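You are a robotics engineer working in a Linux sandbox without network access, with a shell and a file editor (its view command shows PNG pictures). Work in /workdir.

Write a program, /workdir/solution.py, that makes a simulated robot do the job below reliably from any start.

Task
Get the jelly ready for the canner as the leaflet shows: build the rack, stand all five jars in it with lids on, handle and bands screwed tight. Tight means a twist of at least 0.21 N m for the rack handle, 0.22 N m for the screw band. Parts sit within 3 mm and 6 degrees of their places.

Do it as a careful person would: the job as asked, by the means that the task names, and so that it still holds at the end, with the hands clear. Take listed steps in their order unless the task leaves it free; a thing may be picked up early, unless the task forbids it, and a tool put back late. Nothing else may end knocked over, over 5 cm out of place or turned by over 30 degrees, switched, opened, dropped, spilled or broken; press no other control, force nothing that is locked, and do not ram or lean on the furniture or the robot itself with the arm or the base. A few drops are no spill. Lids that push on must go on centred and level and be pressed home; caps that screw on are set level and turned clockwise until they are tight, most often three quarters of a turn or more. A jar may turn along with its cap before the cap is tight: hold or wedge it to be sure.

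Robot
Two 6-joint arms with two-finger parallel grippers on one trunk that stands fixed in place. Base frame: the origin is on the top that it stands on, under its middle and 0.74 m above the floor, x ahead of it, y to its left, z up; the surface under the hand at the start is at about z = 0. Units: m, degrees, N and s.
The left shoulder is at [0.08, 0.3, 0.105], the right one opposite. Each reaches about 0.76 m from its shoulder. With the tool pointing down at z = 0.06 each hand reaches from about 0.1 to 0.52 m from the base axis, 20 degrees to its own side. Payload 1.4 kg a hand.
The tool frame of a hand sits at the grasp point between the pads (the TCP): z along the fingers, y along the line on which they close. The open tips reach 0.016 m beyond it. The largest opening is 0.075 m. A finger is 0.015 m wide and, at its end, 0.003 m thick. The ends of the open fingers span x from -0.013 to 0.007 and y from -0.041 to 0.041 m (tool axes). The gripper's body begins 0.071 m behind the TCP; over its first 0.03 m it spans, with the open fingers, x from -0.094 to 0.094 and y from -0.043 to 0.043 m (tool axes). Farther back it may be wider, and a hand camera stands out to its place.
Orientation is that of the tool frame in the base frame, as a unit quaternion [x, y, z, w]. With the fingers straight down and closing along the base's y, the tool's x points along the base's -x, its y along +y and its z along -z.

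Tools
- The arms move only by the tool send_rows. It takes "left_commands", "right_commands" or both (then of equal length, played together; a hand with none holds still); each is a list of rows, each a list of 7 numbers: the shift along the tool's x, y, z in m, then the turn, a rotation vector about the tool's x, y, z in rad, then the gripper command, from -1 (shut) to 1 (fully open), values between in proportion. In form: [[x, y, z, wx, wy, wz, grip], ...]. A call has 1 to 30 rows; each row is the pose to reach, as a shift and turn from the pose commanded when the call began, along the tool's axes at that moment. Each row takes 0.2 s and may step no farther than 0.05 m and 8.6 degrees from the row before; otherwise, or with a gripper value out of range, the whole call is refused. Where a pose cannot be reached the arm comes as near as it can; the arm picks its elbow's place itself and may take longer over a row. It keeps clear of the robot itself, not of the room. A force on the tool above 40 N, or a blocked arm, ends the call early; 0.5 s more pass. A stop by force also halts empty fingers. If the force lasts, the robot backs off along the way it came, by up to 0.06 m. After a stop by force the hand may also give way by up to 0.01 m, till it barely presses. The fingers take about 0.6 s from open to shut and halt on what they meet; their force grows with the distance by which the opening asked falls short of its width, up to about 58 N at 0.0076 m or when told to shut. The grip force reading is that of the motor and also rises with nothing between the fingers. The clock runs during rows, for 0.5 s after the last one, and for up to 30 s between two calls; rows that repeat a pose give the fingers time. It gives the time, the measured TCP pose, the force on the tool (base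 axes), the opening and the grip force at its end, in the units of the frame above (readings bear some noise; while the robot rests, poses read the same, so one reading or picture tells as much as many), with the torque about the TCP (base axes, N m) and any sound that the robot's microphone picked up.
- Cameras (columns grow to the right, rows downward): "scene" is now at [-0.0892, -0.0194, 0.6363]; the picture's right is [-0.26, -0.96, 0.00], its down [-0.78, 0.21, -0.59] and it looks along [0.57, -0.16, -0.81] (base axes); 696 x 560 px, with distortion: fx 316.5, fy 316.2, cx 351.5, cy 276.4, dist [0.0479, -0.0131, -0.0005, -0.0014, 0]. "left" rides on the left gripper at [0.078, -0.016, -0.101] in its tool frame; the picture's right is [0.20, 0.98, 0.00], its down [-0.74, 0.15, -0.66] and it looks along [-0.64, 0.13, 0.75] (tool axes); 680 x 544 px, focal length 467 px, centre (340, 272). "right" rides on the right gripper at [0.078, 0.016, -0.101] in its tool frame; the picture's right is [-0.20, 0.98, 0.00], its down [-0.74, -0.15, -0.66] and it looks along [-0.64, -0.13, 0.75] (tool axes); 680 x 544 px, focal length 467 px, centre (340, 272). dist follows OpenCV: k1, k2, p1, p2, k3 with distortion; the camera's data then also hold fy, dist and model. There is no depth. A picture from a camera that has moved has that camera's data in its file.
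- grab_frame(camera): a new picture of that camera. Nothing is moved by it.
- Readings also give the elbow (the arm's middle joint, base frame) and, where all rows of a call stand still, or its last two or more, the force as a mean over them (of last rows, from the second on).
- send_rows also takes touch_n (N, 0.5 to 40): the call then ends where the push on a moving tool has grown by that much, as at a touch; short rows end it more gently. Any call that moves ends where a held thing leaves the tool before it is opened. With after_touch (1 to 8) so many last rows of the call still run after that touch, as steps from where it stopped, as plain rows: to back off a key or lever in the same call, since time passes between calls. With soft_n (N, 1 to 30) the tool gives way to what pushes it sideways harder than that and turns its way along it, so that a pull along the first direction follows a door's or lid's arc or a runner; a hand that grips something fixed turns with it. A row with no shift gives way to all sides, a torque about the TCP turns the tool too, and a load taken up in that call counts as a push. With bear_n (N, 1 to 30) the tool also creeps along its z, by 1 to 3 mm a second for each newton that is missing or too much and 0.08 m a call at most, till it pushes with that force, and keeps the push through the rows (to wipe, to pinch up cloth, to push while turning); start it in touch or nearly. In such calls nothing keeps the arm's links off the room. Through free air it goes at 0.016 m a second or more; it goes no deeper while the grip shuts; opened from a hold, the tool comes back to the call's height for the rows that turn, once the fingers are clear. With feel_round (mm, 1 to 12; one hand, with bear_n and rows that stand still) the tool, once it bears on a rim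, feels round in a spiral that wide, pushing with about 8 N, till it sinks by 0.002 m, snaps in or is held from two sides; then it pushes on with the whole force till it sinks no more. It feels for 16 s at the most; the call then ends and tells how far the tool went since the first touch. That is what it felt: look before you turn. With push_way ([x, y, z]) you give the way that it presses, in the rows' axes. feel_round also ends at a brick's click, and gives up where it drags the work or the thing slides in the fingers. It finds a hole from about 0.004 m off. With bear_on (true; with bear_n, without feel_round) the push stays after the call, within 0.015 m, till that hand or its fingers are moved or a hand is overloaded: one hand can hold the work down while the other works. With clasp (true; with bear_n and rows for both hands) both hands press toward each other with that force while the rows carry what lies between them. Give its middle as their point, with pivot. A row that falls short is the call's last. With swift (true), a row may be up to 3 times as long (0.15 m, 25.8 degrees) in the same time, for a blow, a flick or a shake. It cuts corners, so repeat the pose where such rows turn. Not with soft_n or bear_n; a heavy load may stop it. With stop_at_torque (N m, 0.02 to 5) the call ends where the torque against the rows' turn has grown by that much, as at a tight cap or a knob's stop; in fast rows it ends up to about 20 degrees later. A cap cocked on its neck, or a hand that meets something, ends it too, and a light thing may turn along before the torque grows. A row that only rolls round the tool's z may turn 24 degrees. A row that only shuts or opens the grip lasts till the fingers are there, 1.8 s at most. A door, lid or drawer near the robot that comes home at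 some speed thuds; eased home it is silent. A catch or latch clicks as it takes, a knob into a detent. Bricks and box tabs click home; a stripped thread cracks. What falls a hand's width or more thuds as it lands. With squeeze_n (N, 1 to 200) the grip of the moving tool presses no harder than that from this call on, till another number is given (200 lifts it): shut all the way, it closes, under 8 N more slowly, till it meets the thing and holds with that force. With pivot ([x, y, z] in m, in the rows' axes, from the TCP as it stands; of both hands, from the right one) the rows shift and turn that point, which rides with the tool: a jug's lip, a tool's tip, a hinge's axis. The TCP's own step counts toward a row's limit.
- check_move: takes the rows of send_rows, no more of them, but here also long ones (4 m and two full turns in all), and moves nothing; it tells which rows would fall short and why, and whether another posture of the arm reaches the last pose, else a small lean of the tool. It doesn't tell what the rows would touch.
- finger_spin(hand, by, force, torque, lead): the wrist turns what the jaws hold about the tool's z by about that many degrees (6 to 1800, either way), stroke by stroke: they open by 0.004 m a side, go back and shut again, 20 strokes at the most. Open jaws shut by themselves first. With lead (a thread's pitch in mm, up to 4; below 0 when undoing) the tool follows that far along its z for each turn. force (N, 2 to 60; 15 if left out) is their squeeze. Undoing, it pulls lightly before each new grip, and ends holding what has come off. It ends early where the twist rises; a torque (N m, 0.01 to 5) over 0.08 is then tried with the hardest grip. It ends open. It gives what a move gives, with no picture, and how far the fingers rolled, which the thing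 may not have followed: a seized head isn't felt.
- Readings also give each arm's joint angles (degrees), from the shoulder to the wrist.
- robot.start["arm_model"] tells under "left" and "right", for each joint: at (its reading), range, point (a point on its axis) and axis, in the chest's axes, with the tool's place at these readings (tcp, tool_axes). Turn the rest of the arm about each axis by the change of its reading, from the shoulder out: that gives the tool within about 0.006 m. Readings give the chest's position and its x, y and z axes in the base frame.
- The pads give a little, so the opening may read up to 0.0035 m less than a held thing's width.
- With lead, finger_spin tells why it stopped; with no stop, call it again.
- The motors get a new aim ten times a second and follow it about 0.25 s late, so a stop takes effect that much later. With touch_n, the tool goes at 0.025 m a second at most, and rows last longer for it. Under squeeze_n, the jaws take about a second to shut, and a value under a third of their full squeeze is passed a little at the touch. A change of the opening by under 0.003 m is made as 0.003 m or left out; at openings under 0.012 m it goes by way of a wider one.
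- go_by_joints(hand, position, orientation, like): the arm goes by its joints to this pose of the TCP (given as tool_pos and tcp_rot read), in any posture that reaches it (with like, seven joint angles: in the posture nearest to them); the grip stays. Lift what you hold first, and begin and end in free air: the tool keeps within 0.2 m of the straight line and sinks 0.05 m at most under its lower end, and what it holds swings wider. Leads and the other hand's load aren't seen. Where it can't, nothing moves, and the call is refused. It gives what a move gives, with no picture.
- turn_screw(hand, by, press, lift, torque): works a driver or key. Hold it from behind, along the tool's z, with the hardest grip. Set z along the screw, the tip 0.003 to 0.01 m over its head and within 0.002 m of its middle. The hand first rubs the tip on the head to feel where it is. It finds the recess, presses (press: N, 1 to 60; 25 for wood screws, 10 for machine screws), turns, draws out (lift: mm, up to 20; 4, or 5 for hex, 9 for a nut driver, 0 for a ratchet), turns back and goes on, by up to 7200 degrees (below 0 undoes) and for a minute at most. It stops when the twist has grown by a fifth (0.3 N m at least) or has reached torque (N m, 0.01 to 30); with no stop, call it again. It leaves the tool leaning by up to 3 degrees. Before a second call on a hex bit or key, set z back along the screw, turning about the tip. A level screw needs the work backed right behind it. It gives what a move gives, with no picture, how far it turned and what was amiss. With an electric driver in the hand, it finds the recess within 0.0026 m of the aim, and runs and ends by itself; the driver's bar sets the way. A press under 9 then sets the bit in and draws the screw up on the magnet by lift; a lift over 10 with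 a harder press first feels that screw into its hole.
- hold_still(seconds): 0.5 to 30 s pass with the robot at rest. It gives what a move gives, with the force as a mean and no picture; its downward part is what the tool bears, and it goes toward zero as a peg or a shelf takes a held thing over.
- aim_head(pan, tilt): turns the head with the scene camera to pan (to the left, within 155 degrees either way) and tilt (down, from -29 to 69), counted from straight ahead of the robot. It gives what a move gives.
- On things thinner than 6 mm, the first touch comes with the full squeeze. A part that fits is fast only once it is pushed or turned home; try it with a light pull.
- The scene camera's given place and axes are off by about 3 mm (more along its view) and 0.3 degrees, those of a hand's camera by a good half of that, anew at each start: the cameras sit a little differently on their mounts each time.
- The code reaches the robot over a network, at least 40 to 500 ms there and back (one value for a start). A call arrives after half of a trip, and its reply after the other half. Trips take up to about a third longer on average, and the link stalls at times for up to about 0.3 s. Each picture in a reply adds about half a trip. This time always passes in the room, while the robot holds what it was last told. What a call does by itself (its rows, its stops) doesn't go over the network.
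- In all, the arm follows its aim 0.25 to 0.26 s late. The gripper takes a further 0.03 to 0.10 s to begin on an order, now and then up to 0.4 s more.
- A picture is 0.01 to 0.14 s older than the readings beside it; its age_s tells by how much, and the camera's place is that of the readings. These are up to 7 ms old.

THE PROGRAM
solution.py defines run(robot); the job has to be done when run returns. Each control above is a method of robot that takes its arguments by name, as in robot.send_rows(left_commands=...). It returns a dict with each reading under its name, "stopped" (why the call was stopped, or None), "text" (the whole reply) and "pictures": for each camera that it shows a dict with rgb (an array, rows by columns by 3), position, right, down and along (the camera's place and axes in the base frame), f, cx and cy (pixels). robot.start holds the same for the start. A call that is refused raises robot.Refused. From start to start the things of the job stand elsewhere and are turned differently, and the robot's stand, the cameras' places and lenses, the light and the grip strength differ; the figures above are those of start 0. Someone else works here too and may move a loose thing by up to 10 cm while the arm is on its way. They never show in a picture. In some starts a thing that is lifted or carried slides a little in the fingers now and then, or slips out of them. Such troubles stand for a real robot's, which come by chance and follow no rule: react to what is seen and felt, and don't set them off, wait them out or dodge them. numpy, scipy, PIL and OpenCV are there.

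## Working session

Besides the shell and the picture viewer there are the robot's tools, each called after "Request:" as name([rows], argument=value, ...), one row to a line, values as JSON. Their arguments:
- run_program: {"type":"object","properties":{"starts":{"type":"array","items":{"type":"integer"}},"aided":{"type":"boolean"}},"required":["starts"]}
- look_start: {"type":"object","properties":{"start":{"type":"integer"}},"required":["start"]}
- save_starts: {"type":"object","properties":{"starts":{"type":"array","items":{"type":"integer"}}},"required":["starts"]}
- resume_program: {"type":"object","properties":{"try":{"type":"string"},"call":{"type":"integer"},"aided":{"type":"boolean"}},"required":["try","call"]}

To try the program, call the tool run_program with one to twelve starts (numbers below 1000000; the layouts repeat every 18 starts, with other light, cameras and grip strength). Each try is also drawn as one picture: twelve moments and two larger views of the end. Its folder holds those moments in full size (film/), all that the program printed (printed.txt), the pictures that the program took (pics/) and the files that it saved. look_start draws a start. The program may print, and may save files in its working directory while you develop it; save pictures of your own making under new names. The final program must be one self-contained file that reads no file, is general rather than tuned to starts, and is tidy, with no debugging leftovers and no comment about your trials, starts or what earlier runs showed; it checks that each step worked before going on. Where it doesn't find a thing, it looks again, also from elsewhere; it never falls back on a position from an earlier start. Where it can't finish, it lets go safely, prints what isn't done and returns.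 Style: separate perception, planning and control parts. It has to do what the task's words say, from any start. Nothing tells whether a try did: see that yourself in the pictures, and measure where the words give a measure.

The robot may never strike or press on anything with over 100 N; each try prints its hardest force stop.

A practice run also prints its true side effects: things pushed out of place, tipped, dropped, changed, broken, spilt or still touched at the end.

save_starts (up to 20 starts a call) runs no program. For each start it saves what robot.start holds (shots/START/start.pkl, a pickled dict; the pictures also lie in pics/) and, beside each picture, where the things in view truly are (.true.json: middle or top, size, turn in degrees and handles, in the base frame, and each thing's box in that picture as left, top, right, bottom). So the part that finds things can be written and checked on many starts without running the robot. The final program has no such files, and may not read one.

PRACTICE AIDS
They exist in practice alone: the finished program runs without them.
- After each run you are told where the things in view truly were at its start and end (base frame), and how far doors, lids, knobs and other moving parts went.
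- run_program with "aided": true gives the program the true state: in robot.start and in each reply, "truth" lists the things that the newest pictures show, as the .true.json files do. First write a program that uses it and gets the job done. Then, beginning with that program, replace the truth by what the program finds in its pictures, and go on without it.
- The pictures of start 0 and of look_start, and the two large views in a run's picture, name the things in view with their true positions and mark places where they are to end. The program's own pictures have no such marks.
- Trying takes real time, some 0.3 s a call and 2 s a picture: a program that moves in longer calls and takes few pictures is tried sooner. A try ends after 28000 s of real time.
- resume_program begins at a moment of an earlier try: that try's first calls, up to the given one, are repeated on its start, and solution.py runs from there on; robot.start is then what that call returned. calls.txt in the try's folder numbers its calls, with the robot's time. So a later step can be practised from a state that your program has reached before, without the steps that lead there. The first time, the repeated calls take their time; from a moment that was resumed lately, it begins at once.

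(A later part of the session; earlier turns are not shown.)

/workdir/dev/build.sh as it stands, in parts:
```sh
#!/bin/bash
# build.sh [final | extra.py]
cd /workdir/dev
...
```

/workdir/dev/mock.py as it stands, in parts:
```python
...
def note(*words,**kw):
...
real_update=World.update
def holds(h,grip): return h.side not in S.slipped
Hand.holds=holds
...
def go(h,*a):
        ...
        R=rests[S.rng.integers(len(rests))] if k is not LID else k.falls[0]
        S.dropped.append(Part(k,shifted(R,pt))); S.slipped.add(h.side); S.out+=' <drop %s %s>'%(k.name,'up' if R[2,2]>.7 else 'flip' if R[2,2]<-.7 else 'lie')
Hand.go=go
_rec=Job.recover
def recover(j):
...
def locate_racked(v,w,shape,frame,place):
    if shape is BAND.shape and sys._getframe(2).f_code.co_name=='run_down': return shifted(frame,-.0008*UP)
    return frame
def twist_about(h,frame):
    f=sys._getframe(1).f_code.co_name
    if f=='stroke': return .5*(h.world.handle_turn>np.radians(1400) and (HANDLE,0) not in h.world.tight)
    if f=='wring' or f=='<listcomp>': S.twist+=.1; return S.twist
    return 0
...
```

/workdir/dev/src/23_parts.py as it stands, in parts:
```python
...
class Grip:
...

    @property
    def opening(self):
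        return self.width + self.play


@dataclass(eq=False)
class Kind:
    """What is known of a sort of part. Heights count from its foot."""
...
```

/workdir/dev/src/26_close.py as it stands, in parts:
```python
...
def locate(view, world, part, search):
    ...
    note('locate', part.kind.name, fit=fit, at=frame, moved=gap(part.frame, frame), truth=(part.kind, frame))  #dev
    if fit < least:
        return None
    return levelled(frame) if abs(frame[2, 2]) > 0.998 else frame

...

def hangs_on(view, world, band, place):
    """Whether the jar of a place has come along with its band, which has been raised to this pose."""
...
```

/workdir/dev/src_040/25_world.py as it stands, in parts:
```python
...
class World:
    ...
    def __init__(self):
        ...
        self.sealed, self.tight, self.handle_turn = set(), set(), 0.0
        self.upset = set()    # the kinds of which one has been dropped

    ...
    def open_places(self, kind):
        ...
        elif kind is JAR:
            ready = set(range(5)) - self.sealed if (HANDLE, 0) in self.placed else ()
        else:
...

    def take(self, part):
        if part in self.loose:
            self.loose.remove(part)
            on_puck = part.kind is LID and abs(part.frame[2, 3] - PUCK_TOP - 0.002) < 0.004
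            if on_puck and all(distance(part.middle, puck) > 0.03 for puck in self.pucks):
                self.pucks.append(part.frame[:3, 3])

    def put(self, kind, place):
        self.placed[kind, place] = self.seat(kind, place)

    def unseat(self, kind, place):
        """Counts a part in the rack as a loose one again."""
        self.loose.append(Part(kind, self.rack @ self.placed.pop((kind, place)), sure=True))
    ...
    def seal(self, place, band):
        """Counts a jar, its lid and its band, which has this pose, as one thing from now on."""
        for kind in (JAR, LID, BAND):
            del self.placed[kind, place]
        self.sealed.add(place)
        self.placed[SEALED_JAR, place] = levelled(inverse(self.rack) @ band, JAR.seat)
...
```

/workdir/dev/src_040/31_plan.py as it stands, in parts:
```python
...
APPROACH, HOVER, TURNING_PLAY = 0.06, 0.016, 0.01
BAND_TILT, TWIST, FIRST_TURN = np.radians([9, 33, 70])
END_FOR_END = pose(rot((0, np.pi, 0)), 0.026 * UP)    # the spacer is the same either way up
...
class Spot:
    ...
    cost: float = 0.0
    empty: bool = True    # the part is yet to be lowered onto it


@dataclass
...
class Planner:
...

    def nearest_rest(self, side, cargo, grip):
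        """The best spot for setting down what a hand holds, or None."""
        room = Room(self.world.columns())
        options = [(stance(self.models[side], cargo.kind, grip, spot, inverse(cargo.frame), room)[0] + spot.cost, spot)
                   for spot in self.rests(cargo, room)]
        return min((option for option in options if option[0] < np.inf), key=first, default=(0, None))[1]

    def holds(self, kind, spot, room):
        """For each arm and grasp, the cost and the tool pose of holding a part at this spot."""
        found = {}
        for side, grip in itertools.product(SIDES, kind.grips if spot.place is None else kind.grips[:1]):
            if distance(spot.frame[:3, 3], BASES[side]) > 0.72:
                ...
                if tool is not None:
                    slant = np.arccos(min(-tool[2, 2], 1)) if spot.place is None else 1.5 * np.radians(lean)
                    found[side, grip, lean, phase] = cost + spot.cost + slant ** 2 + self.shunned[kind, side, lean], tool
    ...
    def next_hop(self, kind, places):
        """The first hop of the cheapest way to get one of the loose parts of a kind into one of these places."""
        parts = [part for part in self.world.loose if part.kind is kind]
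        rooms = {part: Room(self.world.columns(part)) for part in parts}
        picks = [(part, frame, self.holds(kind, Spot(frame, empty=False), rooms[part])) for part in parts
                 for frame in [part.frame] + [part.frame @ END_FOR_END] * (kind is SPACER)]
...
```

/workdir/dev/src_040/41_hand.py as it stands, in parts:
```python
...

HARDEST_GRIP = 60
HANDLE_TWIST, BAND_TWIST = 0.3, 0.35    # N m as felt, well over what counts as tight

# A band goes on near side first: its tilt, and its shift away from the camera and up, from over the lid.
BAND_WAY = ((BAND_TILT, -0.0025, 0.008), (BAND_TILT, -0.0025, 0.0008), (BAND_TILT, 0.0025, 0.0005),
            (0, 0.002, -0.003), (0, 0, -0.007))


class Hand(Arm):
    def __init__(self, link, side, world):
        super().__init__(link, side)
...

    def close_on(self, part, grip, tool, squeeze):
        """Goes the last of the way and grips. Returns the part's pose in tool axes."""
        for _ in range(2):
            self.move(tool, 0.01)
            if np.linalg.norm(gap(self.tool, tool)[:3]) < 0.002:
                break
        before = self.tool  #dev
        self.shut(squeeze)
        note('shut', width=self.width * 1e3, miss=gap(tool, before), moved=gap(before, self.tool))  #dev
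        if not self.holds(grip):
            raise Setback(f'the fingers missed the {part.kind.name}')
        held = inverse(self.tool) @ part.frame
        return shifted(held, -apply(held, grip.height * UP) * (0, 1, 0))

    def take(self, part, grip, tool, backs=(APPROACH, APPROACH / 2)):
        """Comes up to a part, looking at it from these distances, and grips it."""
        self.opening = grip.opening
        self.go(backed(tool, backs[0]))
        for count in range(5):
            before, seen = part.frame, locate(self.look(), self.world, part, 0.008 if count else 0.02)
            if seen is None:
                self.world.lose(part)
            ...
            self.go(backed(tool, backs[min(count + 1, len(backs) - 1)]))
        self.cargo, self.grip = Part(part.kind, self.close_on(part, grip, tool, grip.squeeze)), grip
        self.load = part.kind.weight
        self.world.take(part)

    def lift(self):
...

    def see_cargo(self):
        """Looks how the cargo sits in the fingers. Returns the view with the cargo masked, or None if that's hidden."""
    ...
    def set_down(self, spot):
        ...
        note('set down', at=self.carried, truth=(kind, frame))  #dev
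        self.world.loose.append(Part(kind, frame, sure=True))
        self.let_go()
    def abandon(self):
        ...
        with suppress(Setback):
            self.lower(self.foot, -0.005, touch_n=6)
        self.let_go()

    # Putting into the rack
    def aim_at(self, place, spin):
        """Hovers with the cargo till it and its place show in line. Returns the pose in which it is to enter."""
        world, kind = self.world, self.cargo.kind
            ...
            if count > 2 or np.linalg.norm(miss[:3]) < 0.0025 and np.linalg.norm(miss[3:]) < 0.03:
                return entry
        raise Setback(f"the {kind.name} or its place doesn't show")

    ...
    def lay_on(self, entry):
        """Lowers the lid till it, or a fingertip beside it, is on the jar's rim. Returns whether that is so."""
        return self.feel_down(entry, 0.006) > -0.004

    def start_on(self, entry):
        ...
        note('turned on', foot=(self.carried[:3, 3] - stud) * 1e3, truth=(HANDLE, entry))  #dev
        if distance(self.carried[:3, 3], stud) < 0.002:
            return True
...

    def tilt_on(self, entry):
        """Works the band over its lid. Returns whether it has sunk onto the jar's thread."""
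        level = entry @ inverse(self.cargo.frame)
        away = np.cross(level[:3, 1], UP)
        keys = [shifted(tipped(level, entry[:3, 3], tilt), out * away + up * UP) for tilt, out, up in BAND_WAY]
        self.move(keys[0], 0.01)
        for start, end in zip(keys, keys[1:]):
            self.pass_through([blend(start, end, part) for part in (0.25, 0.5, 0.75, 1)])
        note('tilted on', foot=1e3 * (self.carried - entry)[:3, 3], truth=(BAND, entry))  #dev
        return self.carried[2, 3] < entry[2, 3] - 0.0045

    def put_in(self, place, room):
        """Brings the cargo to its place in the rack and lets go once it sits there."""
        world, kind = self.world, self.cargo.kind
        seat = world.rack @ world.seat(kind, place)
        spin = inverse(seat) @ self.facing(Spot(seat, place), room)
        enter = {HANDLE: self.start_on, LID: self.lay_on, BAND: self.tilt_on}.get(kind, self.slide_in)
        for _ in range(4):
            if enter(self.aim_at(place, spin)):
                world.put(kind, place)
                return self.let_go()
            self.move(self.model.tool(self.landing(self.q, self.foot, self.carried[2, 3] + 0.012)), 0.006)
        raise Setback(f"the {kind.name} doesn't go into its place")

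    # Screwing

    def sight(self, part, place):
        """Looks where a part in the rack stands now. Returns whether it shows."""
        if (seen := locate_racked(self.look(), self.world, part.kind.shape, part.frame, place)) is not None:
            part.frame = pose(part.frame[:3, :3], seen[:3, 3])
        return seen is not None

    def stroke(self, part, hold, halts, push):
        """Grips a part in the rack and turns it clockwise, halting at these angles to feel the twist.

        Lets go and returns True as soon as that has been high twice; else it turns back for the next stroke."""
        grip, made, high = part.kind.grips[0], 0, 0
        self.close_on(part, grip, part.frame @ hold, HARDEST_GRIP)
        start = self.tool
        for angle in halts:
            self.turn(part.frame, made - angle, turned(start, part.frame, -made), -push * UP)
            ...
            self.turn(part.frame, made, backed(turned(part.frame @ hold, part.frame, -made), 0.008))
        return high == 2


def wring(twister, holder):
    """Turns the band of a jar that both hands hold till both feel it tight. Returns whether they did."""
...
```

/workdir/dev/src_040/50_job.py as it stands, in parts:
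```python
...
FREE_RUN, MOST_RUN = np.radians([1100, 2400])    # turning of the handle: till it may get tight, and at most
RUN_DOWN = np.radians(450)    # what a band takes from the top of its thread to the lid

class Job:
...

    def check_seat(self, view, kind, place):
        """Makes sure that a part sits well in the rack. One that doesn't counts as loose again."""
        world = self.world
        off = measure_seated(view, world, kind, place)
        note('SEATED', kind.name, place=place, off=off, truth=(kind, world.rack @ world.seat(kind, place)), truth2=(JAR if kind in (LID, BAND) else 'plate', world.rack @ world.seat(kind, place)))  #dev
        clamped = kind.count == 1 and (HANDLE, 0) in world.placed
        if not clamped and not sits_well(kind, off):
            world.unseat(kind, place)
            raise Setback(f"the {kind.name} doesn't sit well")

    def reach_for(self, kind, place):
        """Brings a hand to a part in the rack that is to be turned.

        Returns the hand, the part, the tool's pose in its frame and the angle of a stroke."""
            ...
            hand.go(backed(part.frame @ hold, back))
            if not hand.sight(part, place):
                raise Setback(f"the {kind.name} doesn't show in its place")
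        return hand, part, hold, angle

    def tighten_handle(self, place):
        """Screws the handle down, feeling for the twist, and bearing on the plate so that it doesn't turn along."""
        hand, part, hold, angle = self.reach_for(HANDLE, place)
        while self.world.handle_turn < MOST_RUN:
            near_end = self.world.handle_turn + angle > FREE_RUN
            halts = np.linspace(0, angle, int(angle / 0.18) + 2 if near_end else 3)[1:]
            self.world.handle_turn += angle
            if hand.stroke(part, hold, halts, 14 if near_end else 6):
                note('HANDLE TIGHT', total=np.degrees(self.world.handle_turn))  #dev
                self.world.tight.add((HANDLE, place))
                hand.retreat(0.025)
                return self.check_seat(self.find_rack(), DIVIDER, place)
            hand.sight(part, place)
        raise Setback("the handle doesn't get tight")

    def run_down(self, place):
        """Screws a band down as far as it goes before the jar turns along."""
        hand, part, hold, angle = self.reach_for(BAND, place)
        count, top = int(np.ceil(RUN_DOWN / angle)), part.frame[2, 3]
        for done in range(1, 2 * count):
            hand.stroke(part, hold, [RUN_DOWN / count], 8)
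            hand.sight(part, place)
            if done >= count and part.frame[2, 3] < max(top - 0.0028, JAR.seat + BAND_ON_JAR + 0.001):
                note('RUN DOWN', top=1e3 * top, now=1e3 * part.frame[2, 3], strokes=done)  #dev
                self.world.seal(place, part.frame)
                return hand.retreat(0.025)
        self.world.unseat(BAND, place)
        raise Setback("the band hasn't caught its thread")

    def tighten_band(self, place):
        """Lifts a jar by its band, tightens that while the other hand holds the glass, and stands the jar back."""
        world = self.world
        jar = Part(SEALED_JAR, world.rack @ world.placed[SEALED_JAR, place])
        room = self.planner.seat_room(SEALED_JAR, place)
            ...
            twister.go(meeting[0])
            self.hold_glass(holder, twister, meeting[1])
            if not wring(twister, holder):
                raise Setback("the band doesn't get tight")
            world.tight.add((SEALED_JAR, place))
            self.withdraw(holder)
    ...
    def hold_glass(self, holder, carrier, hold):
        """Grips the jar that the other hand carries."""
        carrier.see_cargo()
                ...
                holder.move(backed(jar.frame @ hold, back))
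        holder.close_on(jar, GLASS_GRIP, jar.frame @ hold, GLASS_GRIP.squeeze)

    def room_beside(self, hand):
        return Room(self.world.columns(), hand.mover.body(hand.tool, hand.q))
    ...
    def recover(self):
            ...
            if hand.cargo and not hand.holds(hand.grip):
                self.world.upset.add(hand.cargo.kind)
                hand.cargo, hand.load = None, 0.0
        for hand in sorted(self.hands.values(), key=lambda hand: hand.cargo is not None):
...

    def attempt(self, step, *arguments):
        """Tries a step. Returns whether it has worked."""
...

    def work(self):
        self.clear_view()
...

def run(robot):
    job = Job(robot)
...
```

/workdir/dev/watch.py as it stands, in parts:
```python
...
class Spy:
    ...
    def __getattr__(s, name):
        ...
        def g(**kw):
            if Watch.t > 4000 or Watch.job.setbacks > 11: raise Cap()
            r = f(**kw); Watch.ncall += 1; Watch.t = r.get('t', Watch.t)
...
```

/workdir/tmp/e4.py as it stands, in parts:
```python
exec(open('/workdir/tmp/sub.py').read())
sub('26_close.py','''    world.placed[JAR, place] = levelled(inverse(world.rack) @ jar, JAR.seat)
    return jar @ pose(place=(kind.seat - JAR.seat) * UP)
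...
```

```bash
cd /workdir && cat > tmp/e1.py <<'EOF'
exec(open('/workdir/tmp/sub.py').read())
# ---- plan
sub('31_plan','else 1.5 * np.radians(lean)','else kind.fussy * np.radians(lean)')
sub('31_plan',"""        parts = [part for part in self.world.loose if part.kind is kind]
        rooms""","""        parts = [part for part in self.world.loose if part.kind is kind]
        parts = [part for part in parts if self.world.in_rack(part.middle)] or parts
        rooms""")
sub('31_plan',"""    empty: bool = True    # the part is yet to be lowered onto it
""","""    empty: bool = True    # the part is yet to be lowered onto it
    above: float = 0.0    # how far that pose lies over the one in which the part comes to rest
""")
between('31_plan','    def nearest_rest(','    def holds(','''    def nearest_rest(self, side, cargo, grip):
        """The best spot for setting down what a hand holds, from a little height if the hand is in the way, or None."""
        room, hold = Room(self.world.columns()), inverse(cargo.frame)
        for above in (0, 0.008, 0.02):
            spots = [replace(spot, frame=shifted(spot.frame, above * UP), above=above) for spot in self.rests(cargo, room)]
            costs = [stance(self.models[side], cargo.kind, grip, spot, hold, room)[0] + spot.cost for spot in spots]
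            if min(costs, default=np.inf) < np.inf:
                return spots[np.argmin(costs)]
        return None

''')
sub('31_plan',"np.radians([9, 33, 70])","np.radians([10, 33, 70])")
# ---- world
sub('25_world',"if (HANDLE, 0) in self.placed else ()","if (HANDLE, 0) in self.tight else ()")
sub('25_world',"""            self.loose.remove(part)
            self.ghosts.append(part)
""","""            self.loose.remove(part)
            self.ghosts.append(part)
            self.upset.add(part.kind)

    def drop(self, part):
        \"\"\"Notes that a part has left the fingers. Over an open place of the rack it has most likely fallen into that.\"\"\"
        self.upset.add(part.kind)
        seats = [Part(part.kind, self.rack @ self.seat(part.kind, place), True) for place in self.open_places(part.kind)]
        self.loose += [seat for seat in seats if seat.near([part], 0.03)]
""")
sub('25_world',"""        for kind in (JAR, LID, BAND):
            del self.placed[kind, place]
""","""        del self.placed[JAR, place], self.placed[LID, place]
""")
sub('25_world',"    # the kinds of which one has been dropped","    # the kinds of which one may have fallen")
# ---- close
sub('26_close',"""    if fit < least:
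        return None
    return levelled""","""    if fit < least or part.kind is LID and shows_jelly(view, frame[:3, 3]):
        return None
    return levelled""")
sub('26_close','def hangs_on(','''def shows_amiss(view, world, kind, place):
    """Whether this picture shows that a part in the rack doesn't sit well."""
    if (off := measure_seated(view, world, kind, place)) is None:
        return kind is LID and shows_jelly(view, (world.rack @ world.placed[LID, place])[:3, 3])
    note('beneath', off=off)  #dev
    return not sits_well(kind, off)


def hangs_on(''')
# ---- hand
between('41_hand','HARDEST_GRIP = 60','class Hand(Arm)','''HARDEST_GRIP = 60
HANDLE_TWIST, BAND_TWIST = 0.3, 0.43    # N m as felt, well over what counts as tight

# How a part is offered to its place, try by try: tipped by so many degrees, nearer to the camera and aside in mm.
OFFERS = ((0, 0, 0), (0, 0, 0), (0, 0.8, 0), (0, -0.8, 0), (0, 0, 0.8), (0, 0, -0.8), (0, 1.5, 0), (0, -1.5, 0))
BAND_OFFERS = ((6, 0.7, 0), (0, 0, 0), (10, 1, 0), (6, 1.2, 0), (0, 0.5, 0), (6, 0.3, 0), (0, -0.5, 0), (10, 0.4, 0),
               (6, 0.7, 0.6), (6, 0.7, -0.6), (6, -0.2, 0), (10, 1.6, 0))


''')
between('41_hand','    def close_on(','    def take(','''    def close_on(self, part, grip, tool, squeeze):
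        """Goes the last of the way and grips. Returns the part's pose in tool axes."""
        for _ in range(2):
            self.move(tool, 0.01)
            if np.linalg.norm(gap(self.tool, tool)[:3]) < 0.002:
                break
        before = self.tool  #dev
        with suppress(Setback):
            self.shut(squeeze)
        note('shut', width=self.width * 1e3, miss=gap(tool, before), moved=gap(before, self.tool))  #dev
        if not self.holds(grip):
            raise Setback(f'the fingers missed the {part.kind.name}')
        held = inverse(self.tool) @ part.frame
        return shifted(held, -apply(held, grip.height * UP) * (0, 1, 0))

    def seize(self, part, grip, tool):
        """Makes a part its cargo."""
        self.cargo, self.grip = Part(part.kind, self.close_on(part, grip, tool, grip.squeeze)), grip
        self.load = part.kind.weight

''')
sub('41_hand',"""        self.cargo, self.grip = Part(part.kind, self.close_on(part, grip, tool, grip.squeeze)), grip
        self.load = part.kind.weight
        self.world.take(part)
""","""        self.seize(part, grip, tool)
        self.world.take(part)
""")
sub('41_hand',"""    def see_cargo(self):""","""    def rise_to(self, height):
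        self.move(self.model.tool(self.landing(self.q, self.foot, height)), 0.006)

    def see_cargo(self):""")
sub('41_hand',"self.world.loose.append(Part(kind, frame, sure=True))","self.world.loose.append(Part(kind, shifted(frame, -spot.above * UP), sure=not spot.above))")
sub('41_hand',"""            self.lower(self.foot, -0.005, touch_n=6)
        self.let_go()""","""            self.lower(self.foot, -0.005, touch_n=6)
        self.world.drop(Part(self.cargo.kind, self.carried))
        self.let_go()""")
sub('41_hand','''Returns the pose in which it is to enter."""''','''Returns its entry pose and the last view."""''')
sub('41_hand',"                return entry\n","                return entry, view\n")
sub('41_hand',"self.feel_down(entry, 0.006) > -0.004","self.feel_down(entry, 0.006) > -0.0065")
sub('41_hand',"stud) < 0.002:","stud) < 0.00135:")
between('41_hand','    def tilt_on(','    # Screwing','''    def tilt_on(self, entry):
        """Lowers the band over its lid, near side first if it is tipped. Returns whether it has sunk onto the thread."""
        tipped_over = np.hypot(*entry[:2, 2]) > 0.05
        if self.feel_down(entry, 0.005) > (-0.0015 if tipped_over else 0.0015):
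            level = shifted(levelled(self.carried, entry[2, 3] - 0.0085), 0.0005 * tipped_over * self.ahead)
            self.pass_through([blend(self.tool, level @ inverse(self.cargo.frame), k / 6) for k in range(1, 7)])
        self.press(3)
        self.see_cargo()
        note('tilted on', foot=1e3 * (self.carried - entry)[:3, 3], truth=(BAND, entry))  #dev
        return self.carried[2, 3] < entry[2, 3] - 0.003

    def jar_follows(self, place):
        """Raises the band a little. If its jar comes along, it stands that back and returns True."""
        low = self.carried[2, 3]
        self.rise_to(low + 0.016)
        if (view := self.see_cargo()) is None or not hangs_on(view, self.world, self.carried, place):
            return False
        self.lower(self.foot, low - 0.003)
        return True

    def offer(self, place, spin):
        """One try at getting the cargo into its place. Returns whether it is in; if not, it hovers over it again."""
        kind = self.cargo.kind
        entry, view = self.aim_at(place, spin)
        if (beneath := {HANDLE: DIVIDER, BAND: LID}.get(kind)) and shows_amiss(view, self.world, beneath, place):
            self.rise_to(self.carried[2, 3] + 0.008)
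            if (view := self.see_cargo()) is not None and shows_amiss(view, self.world, beneath, place):
                self.world.unseat(beneath, place)
                raise Setback(f"the {beneath.name} doesn't sit well")
        if {HANDLE: self.start_on, LID: self.lay_on, BAND: self.tilt_on}.get(kind, self.slide_in)(entry):
            return True
        if kind is BAND:
            return self.jar_follows(place)
        self.rise_to(self.carried[2, 3] + 0.012)
        return False

    def put_in(self, place, room):
        """Brings the cargo to its place in the rack and lets go once it sits there."""
        world, kind = self.world, self.cargo.kind
        seat = world.rack @ world.seat(kind, place)
        frame = self.facing(Spot(seat, place), room)
        across = unit((frame @ inverse(self.cargo.frame))[:3, 1] * (1, 1, 0))
        for tilt, nearer, aside in BAND_OFFERS if kind is BAND else OFFERS:
            shift = (aside * across - nearer * np.cross(across, UP)) / 1000
            offered = pose(rot(-np.radians(tilt) * across) @ frame[:3, :3], frame[:3, 3] + shift)
            if self.offer(place, inverse(seat) @ offered):
                world.put(kind, place)
                return self.let_go()
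        raise Setback(f"the {kind.name} doesn't go into its place")

''')
sub('41_hand',"""    @property
    def mover(self):""","""    @property
    def ahead(self):
        \"\"\"The level direction that leads away from the camera.\"\"\"
        return unit(np.cross(self.tool[:3, 1], UP))

    @property
    def mover(self):""")
between('41_hand','def wring(','','''    def wring(self, holder):
        """Turns the band of a jar whose glass the other hand holds, by one stroke. Returns whether both feel it tight."""
        start, jar = self.tool, self.carried
        idle = np.array([hand.twist_about(jar) for hand in (self, holder)])
        with suppress(Setback):
            for angle in np.linspace(0, TWIST, 9)[1:]:
                self.pass_through([turned(start, jar, -angle)], 0 * UP)
                felt = np.abs([hand.twist_about(jar) for hand in (self, holder)] - idle)
                note('wring', deg=np.degrees(angle), felt=felt, idle=idle, force=np.r_[self.force, holder.force], w=1e3 * np.array([self.width, holder.width]), truth=(BAND, jar), truth2=(JAR, jar))  #dev
                if felt.mean() > BAND_TWIST and felt.min() > BAND_TWIST / 2 or felt[0] > 2 * BAND_TWIST:
                    return True
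        return False

    def grip_afresh(self, holder, jar, hold):
        """Lets the other hand bear the jar, turns back, and takes its band again with this pose in its frame."""
        self.press(0)
        self.load = 0.0
        self.open(self.grip.width + TURNING_PLAY)
        self.move(backed(jar.frame @ hold, 0.006))
        if (seen := locate_carried(self.look(), holder, jar.frame)) is not None:
            jar.frame = seen
        self.seize(jar, self.grip, jar.frame @ hold)
''')
sub('41_hand',"""        return high == 2


    def wring""","""        return high == 2

    def wring""")
# ---- job
between('50_job','    def check_seat(','    def reach_for(','''    def check_seat(self, view, kind, place):
        """Makes sure that a part sits well in the rack. One that doesn't counts as loose again."""
        world = self.world
        off = measure_seated(view, world, kind, place)
        if off is None and kind not in (SPACER, JAR, SEALED_JAR):
            offs = (measure_seated(view, world, kind, place) for view in self.rack_views())
            off = next((off for off in offs if off is not None), None)
        note('SEATED', kind.name, place=place, off=off, truth=(kind, world.rack @ world.seat(kind, place)), truth2=(JAR if kind in (LID, BAND) else 'plate', world.rack @ world.seat(kind, place)))  #dev
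        if not sits_well(kind, off) and not (kind is HANDLE and off is not None):
            world.unseat(kind, place)
            raise Setback(f"the {kind.name} doesn't sit well")

''')
sub('50_job',"""            if not hand.sight(part, place):
                raise""","""            if not hand.sight(part, place):
                hand.retreat()
                self.check_seat(hand.look(), kind, place)
                raise""")
between('50_job','    def tighten_handle(','    def tighten_band(','''    def tighten_handle(self, place):
        """Screws the handle down, feeling for the twist, and bearing on the plate so that it doesn't turn along."""
        hand, part, hold, angle = self.reach_for(HANDLE, place)
        for _ in range(int(MOST_RUN / angle)):
            self.world.handle_turn += angle
            near_end = self.world.handle_turn > FREE_RUN
            halts = np.linspace(0, angle, int(angle / 0.18) + 2 if near_end else 3)[1:]
            if hand.stroke(part, hold, halts, 14 if near_end else 6):
                note('HANDLE TIGHT', total=np.degrees(self.world.handle_turn))  #dev
                self.world.tight.add((HANDLE, place))
                hand.retreat(0.025)
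                off = measure_seated(self.find_rack(), self.world, DIVIDER, place)
                note('SEATED clamped', off=off, truth=(DIVIDER, self.world.rack), truth2=('plate', self.world.rack))  #dev
                return
            hand.sight(part, place)
        raise Setback("the handle doesn't get tight")

    def run_down(self, place):
        """Screws a band down as far as it goes before the jar turns along, and tries whether it has caught."""
        hand, part, hold, angle = self.reach_for(BAND, place)
        count = int(np.ceil(RUN_DOWN / angle))
        for _ in range(count):
            hand.stroke(part, hold, [RUN_DOWN / count], 8)
            hand.sight(part, place)
        hand.seize(part, BAND.grips[0], part.frame @ hold)
        del self.world.placed[BAND, place]
        if not hand.jar_follows(place):
            raise Setback("the band hasn't caught its thread")
        note('RUN DOWN', now=1e3 * part.frame[2, 3], truth=(BAND, part.frame))  #dev
        self.world.seal(place, part.frame)
        hand.let_go()

''')
between('50_job',"            self.hold_glass(holder, twister, meeting[1])","            world.tight.add((SEALED_JAR","""            jar = self.hold_glass(holder, twister, meeting[1])
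            hold = inverse(jar.frame) @ turned(twister.tool, jar.frame, 0)
            for _ in range(MOST_WRINGS):
                tight = twister.wring(holder)
                twister.grip_afresh(holder, jar, hold)
                if tight:
                    break
            else:
                raise Setback("the band doesn't get tight")
""")
sub('50_job',"hold = inverse(jar.frame) @ turned(twister.tool, jar.frame, 0)","hold = inverse(twister.cargo.frame)")
sub('50_job','"""Grips the jar that the other hand carries."""','"""Grips the jar that the other hand carries. Returns the jar as it is then."""')
sub('50_job',"""GLASS_GRIP.squeeze)
""","""GLASS_GRIP.squeeze)
        return Part(SEALED_JAR, carrier.carried)
""")
sub('50_job',"RUN_DOWN = np.radians(450)","MOST_WRINGS = 12    # strokes on a band while the other hand holds the jar\nRUN_DOWN = np.radians(450)")
sub('50_job',"""                self.world.upset.add(hand.cargo.kind)
""","""                self.world.drop(Part(hand.cargo.kind, hand.carried))
""")
sub('50_job',"""    def attempt(self""","""    def clear_up(self):
        \"\"\"Recovers, if need be by putting a cargo down where it is. Returns whether the hands are clear.\"\"\"
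        if any(self.attempt(self.recover) for _ in range(3)):
            return True
        for hand in self.hands.values():
            if hand.cargo:
                self.attempt(hand.abandon)
        return self.persist(self.recover)

    def attempt(self""")
between('50_job','    def work(self)','def run(robot)','''    def take_steps(self):
        """Takes step after step, leaving out those that keep failing. Returns whether the robot can go on."""
        failures = Counter()
        while step := next((step for step in self.steps_left() if failures[step] < ATTEMPTS), None):
            if self.attempt(*step):
                del failures[step]
                continue
            failures[step] += 1
            if self.setbacks > MOST_SETBACKS or not self.clear_up():
                return False
            if failures[step] % 2 == 0:
                self.attempt(self.find_rack)
        return True

    def work(self):
        self.clear_view()
        if self.persist(self.find_table) and self.persist(self.calibrate):
            self.attempt(self.search, KINDS)
            if self.take_steps():
                self.take_steps()

    def finish(self):
        """Lets go, clears the hands and says what is left undone."""
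        if self.world.rack is not None:
            self.clear_up()
        undone = self.world.undone()
        print('Not done: ' + '; '.join(undone) + '.' if undone else 'The rack is built and all five jars are sealed.')


''')
sub('25_world',"""        self.placed[kind, place] = self.seat(kind, place)
""","""        self.placed[kind, place] = self.seat(kind, place)
        if kind is HANDLE:
            self.handle_turn = 0.0
""")
# ---- mock
M='/workdir/dev/mock.py'
sub(M,"""    if shape is BAND.shape and sys._getframe(2).f_code.co_name=='run_down': return shifted(frame,-.0008*UP)
    return frame
""","""    return frame
fit_outline=lambda v,shape,guesses,*a:(guesses[0],.7)
hangs_on=lambda *a:True
shows_jelly=lambda *a:False
""")
sub(M,"        S.dropped.append(Part(k,shifted(R,pt))); S.slipped.add(h.side);","        S.slipped.add(h.side)\n        if any(distance((w.rack@w.seat(k,p))[:3,3],h.carried[:3,3])<.03 for p in w.open_places(k)): S.out+=' <dropin %s>'%k.name; return\n        S.dropped.append(Part(k,shifted(R,pt)));")
EOF
python3 tmp/e1.py && dev/build.sh && python3 dev/lint.py; (python3 dev/mock.py 0 0 2 4 > tmp/m1.txt 2>&1 & python3 dev/mock.py 0.15 1 3 > tmp/m2.txt 2>&1; wait; cat tmp/m1.txt tmp/m2.txt)
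```

```text
unused globals []
unused local outline {'eye'}
long lines [567, 583, 769, 954, 956, 1009, 1324, 1604, 1630, 1655, 1675, 2249, 2326, 2722, 2725, 2727, 2728, 2729, 2730, 2731, 2734, 2740, 2741, 2754, 2755, 2766]
The rack is built and all five jars are sealed.
0  sp:r10>(1) di:r0>(1) ha:rs-60^(10) ha:r10>(0)[r170] ja:l40>(2) ja:r40>(2) ja:r40>(2) ja:r40>(4) ja:l10^(3) ja:r0>(0) li:r0>(0) li:r10>(0) li:r-10>(2) li:l-20>(2) li:r30>(4) ba:r0>(0)[r90]{r0} ba:r0>(0)[r90]{r0} ba:r0>(1)[r60]{r-10} ba:r0>(1)[r90]{r-20} ba:r0>(1)[r60]{r-20} | sim 1816 cpu 50 routes 106 legs 158 worst 3 len 49.7 cpu 20
The rack is built and all five jars are sealed.
2  sp:r0>(1) di:r0>(1) ha:r20>(0)[r150] ja:l-10>(1) ja:r40>(2) ja:l-20>(2) ja:l-30>(4) ja:l10^(3) ja:r0>(0) li:r10>(0) li:l-10>(1) li:r20>(2) li:r40>(6) li:l0^(4) li:r10>(1) ba:r0>(0)[r90]{r0} ba:r0>(1)[r90]{r-10} ba:r10>(1)[r80]{r10} ba:r0>(1)[l80]{r-10} ba:r-10>(2)[r90]{r40} | sim 1905 cpu 53 routes 110 legs 193 worst 4 len 57.1 cpu 29
The rack is built and all five jars are sealed.
4  sp:r0>(1) di:r0>(1) ha:rs-60^(9) ha:r10>(0)[r150] ja:l-10>(1) ja:r40>(2) ja:l40>(2) ja:r30>(2) ja:l20^(3) ja:r0>(0) li:r10>(0) li:l-10>(1) li:r-10>(2) li:r30>(3) li:l0^(3) li:r10>(0) ba:r0>(0)[r90]{r10} ba:r0>(0)[r90]{r10} ba:l-10>(1)[r80]{r-20} ba:r-10>(2)[r90]{r-20} ba:r30>(4)[r90]{r40} | sim 1936 cpu 59 routes 115 legs 188 worst 4 len 60.1 cpu 26
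Setback: the divider has slipped.
Setback: the jar has slipped.
Setback: the lid has slipped.
Setback: the sealed jar has slipped.
Setback: the band has slipped.
Setback: the band has slipped.
The rack is built and all five jars are sealed.
1  sp:r-45^(7) sp:l0>(1) di:l30>(2) <dropin divider> !!the divider has slipped @see_cargo<aim_at<offer<put_in!! di:l0>(1) ha:rss90_(15) ha:r52^(9) ha:l10>(0)[l150] ja:l0>(0) ja:l10>(1) ja:l-10>(1) <dropin jar> !!the jar has slipped @see_cargo<aim_at<offer<put_in!! ja:l0>(0) ja:l-20>(2) ja:l40>(2) li:l0>(0) li:l0>(0) li:l0>(0) <dropin lid> !!the lid has slipped @see_cargo<aim_at<offer<put_in!! li:l10>(3) li:l-10>(1) li:l-10>(2) ba:l0>(0)[l90]{l10} ba:l0>(1)[l80]{l-20} ba:l0>(1)[l80]{l-10} ba:l-20>(4)[l90]{l40} <drop sealed jar lie> !!the sealed jar has slipped @see_cargo<hold_glass<tighten_band<attempt!! se:l-30>(3){l30} ba:r0^(4) <drop band lie> !!the band has slipped @see_cargo<set_down<install<attempt!! ba:r-30^(8) ba:l10>(1) <dropin band> !!the band has slipped @see_cargo<aim_at<offer<put_in!! ba:l10>(5)[l80]{l10} | sim 2111 cpu 78 routes 137 legs 220 worst 5 len 64.9 cpu 28
Setback: the spacer has slipped.
Setback: the divider has slipped.
Setback: the jar has slipped.
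Setback: the band has slipped.
Setback: the band has slipped.
Setback: the sealed jar has slipped.
The rack is built and all five jars are sealed.
3  sp:l-90_(10) <drop spacer lie> !!the spacer has slipped @see_cargo<set_down<install<attempt!! sp:l60^(8) sp:l0>(1) di:l30>(2) <dropin divider> !!the divider has slipped @see_cargo<aim_at<offer<put_in!! di:l0>(1) ha:r15^(7) ha:l10>(0)[l150] ja:l0>(0) ja:l10>(1) <dropin jar> !!the jar has slipped @see_cargo<aim_at<offer<put_in!! ja:l0>(1) ja:l-10>(1) ja:l40>(2) ja:l-10>(3) li:l0>(0) li:l0>(0) li:l0>(0) li:l0>(1) li:l-10>(1) ba:l0>(0) <dropin band> !!the band has slipped @see_cargo<aim_at<offer<put_in!! ba:l10>(2)[l90]{l10} ba:l-10>(1)[l80]{r30} ba:l-10>(1) <dropin band> !!the band has slipped @see_cargo<aim_at<offer<put_in!! ba:l10>(2)[l90]{l0} <drop sealed jar lie> !!the sealed jar has slipped @see_cargo<hold_glass<tighten_band<attempt!! se:r-30>(4){l10} ba:l10>(2)[l90]{l-10} ba:l30>(4)[l90]{l40} | sim 2011 cpu 68 routes 130 legs 209 worst 5 len 60.7 cpu 27
```

```bash
cd /workdir && python3 - <<'EOF'
exec(open('/workdir/tmp/sub.py').read())
sub('41_hand',"""        self.seize(part, grip, tool)
        self.world.take(part)
""","""        try:
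            self.seize(part, grip, tool)
        except Setback:
            if self.world.in_rack(part.middle):
                self.world.lose(part)
            raise
        self.world.take(part)
""")
sub('/workdir/dev/watch.py','Watch.t > 4000 or Watch.job.setbacks > 11','Watch.t > 3800 or Watch.job.setbacks > 9')
EOF
dev/build.sh && python3 dev/lint.py | head -2 && cp -r dev/src dev/src_041 && grep -n "def run\|def trials" solution.py; sed -n '/def tighten_band/,/def room_beside/p' solution.py | grep -v '#dev'
```

```text
unused globals []
unused local outline {'eye'}
2559:    def run_down(self, place):
2710:def run(robot):
2767:def run(robot):
    def tighten_band(self, place):
        """Lifts a jar by its band, tightens that while the other hand holds the glass, and stands the jar back."""
        world = self.world
        jar = Part(SEALED_JAR, world.rack @ world.placed[SEALED_JAR, place])
        room = self.planner.seat_room(SEALED_JAR, place)
        for side, lean, tool in self.planner.lifts(place)[:5]:
            if meeting := self.planner.meeting(side, inverse(tool) @ jar.frame, room):
                break
        else:
            raise Setback('the hands find no place to meet')
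        twister, holder = self.use(side), self.hands[opposite(side)]
        with self.trying(SEALED_JAR, side, lean):
            twister.take(jar, SEALED_JAR.grips[0], tool, (0.03,))
            del world.placed[SEALED_JAR, place]
            twister.lift()
            twister.go(meeting[0])
            jar = self.hold_glass(holder, twister, meeting[1])
            hold = inverse(twister.cargo.frame)
            for _ in range(MOST_WRINGS):
                tight = twister.wring(holder)
                twister.grip_afresh(holder, jar, hold)
                if tight:
                    break
            else:
                raise Setback("the band doesn't get tight")
            world.tight.add((SEALED_JAR, place))
            self.withdraw(holder)
            twister.put_in(place, room)
        self.check_seat(twister.look(), SEALED_JAR, place)

    def hold_glass(self, holder, carrier, hold):
        """Grips the jar that the other hand carries. Returns the jar as it is then."""
        carrier.see_cargo()
        jar = Part(SEALED_JAR, carrier.carried)
        holder.opening = GLASS_GRIP.opening
        holder.go(backed(jar.frame @ hold, APPROACH), self.room_beside(carrier))
        for back in (APPROACH / 2, 0):
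            if (seen := locate_carried(holder.look(), carrier, jar.frame)) is not None:
                jar.frame = seen
            if back:
                holder.move(backed(jar.frame @ hold, back))
        holder.close_on(jar, GLASS_GRIP, jar.frame @ hold, GLASS_GRIP.squeeze)
        return Part(SEALED_JAR, carrier.carried)

    def room_beside(self, hand):
```

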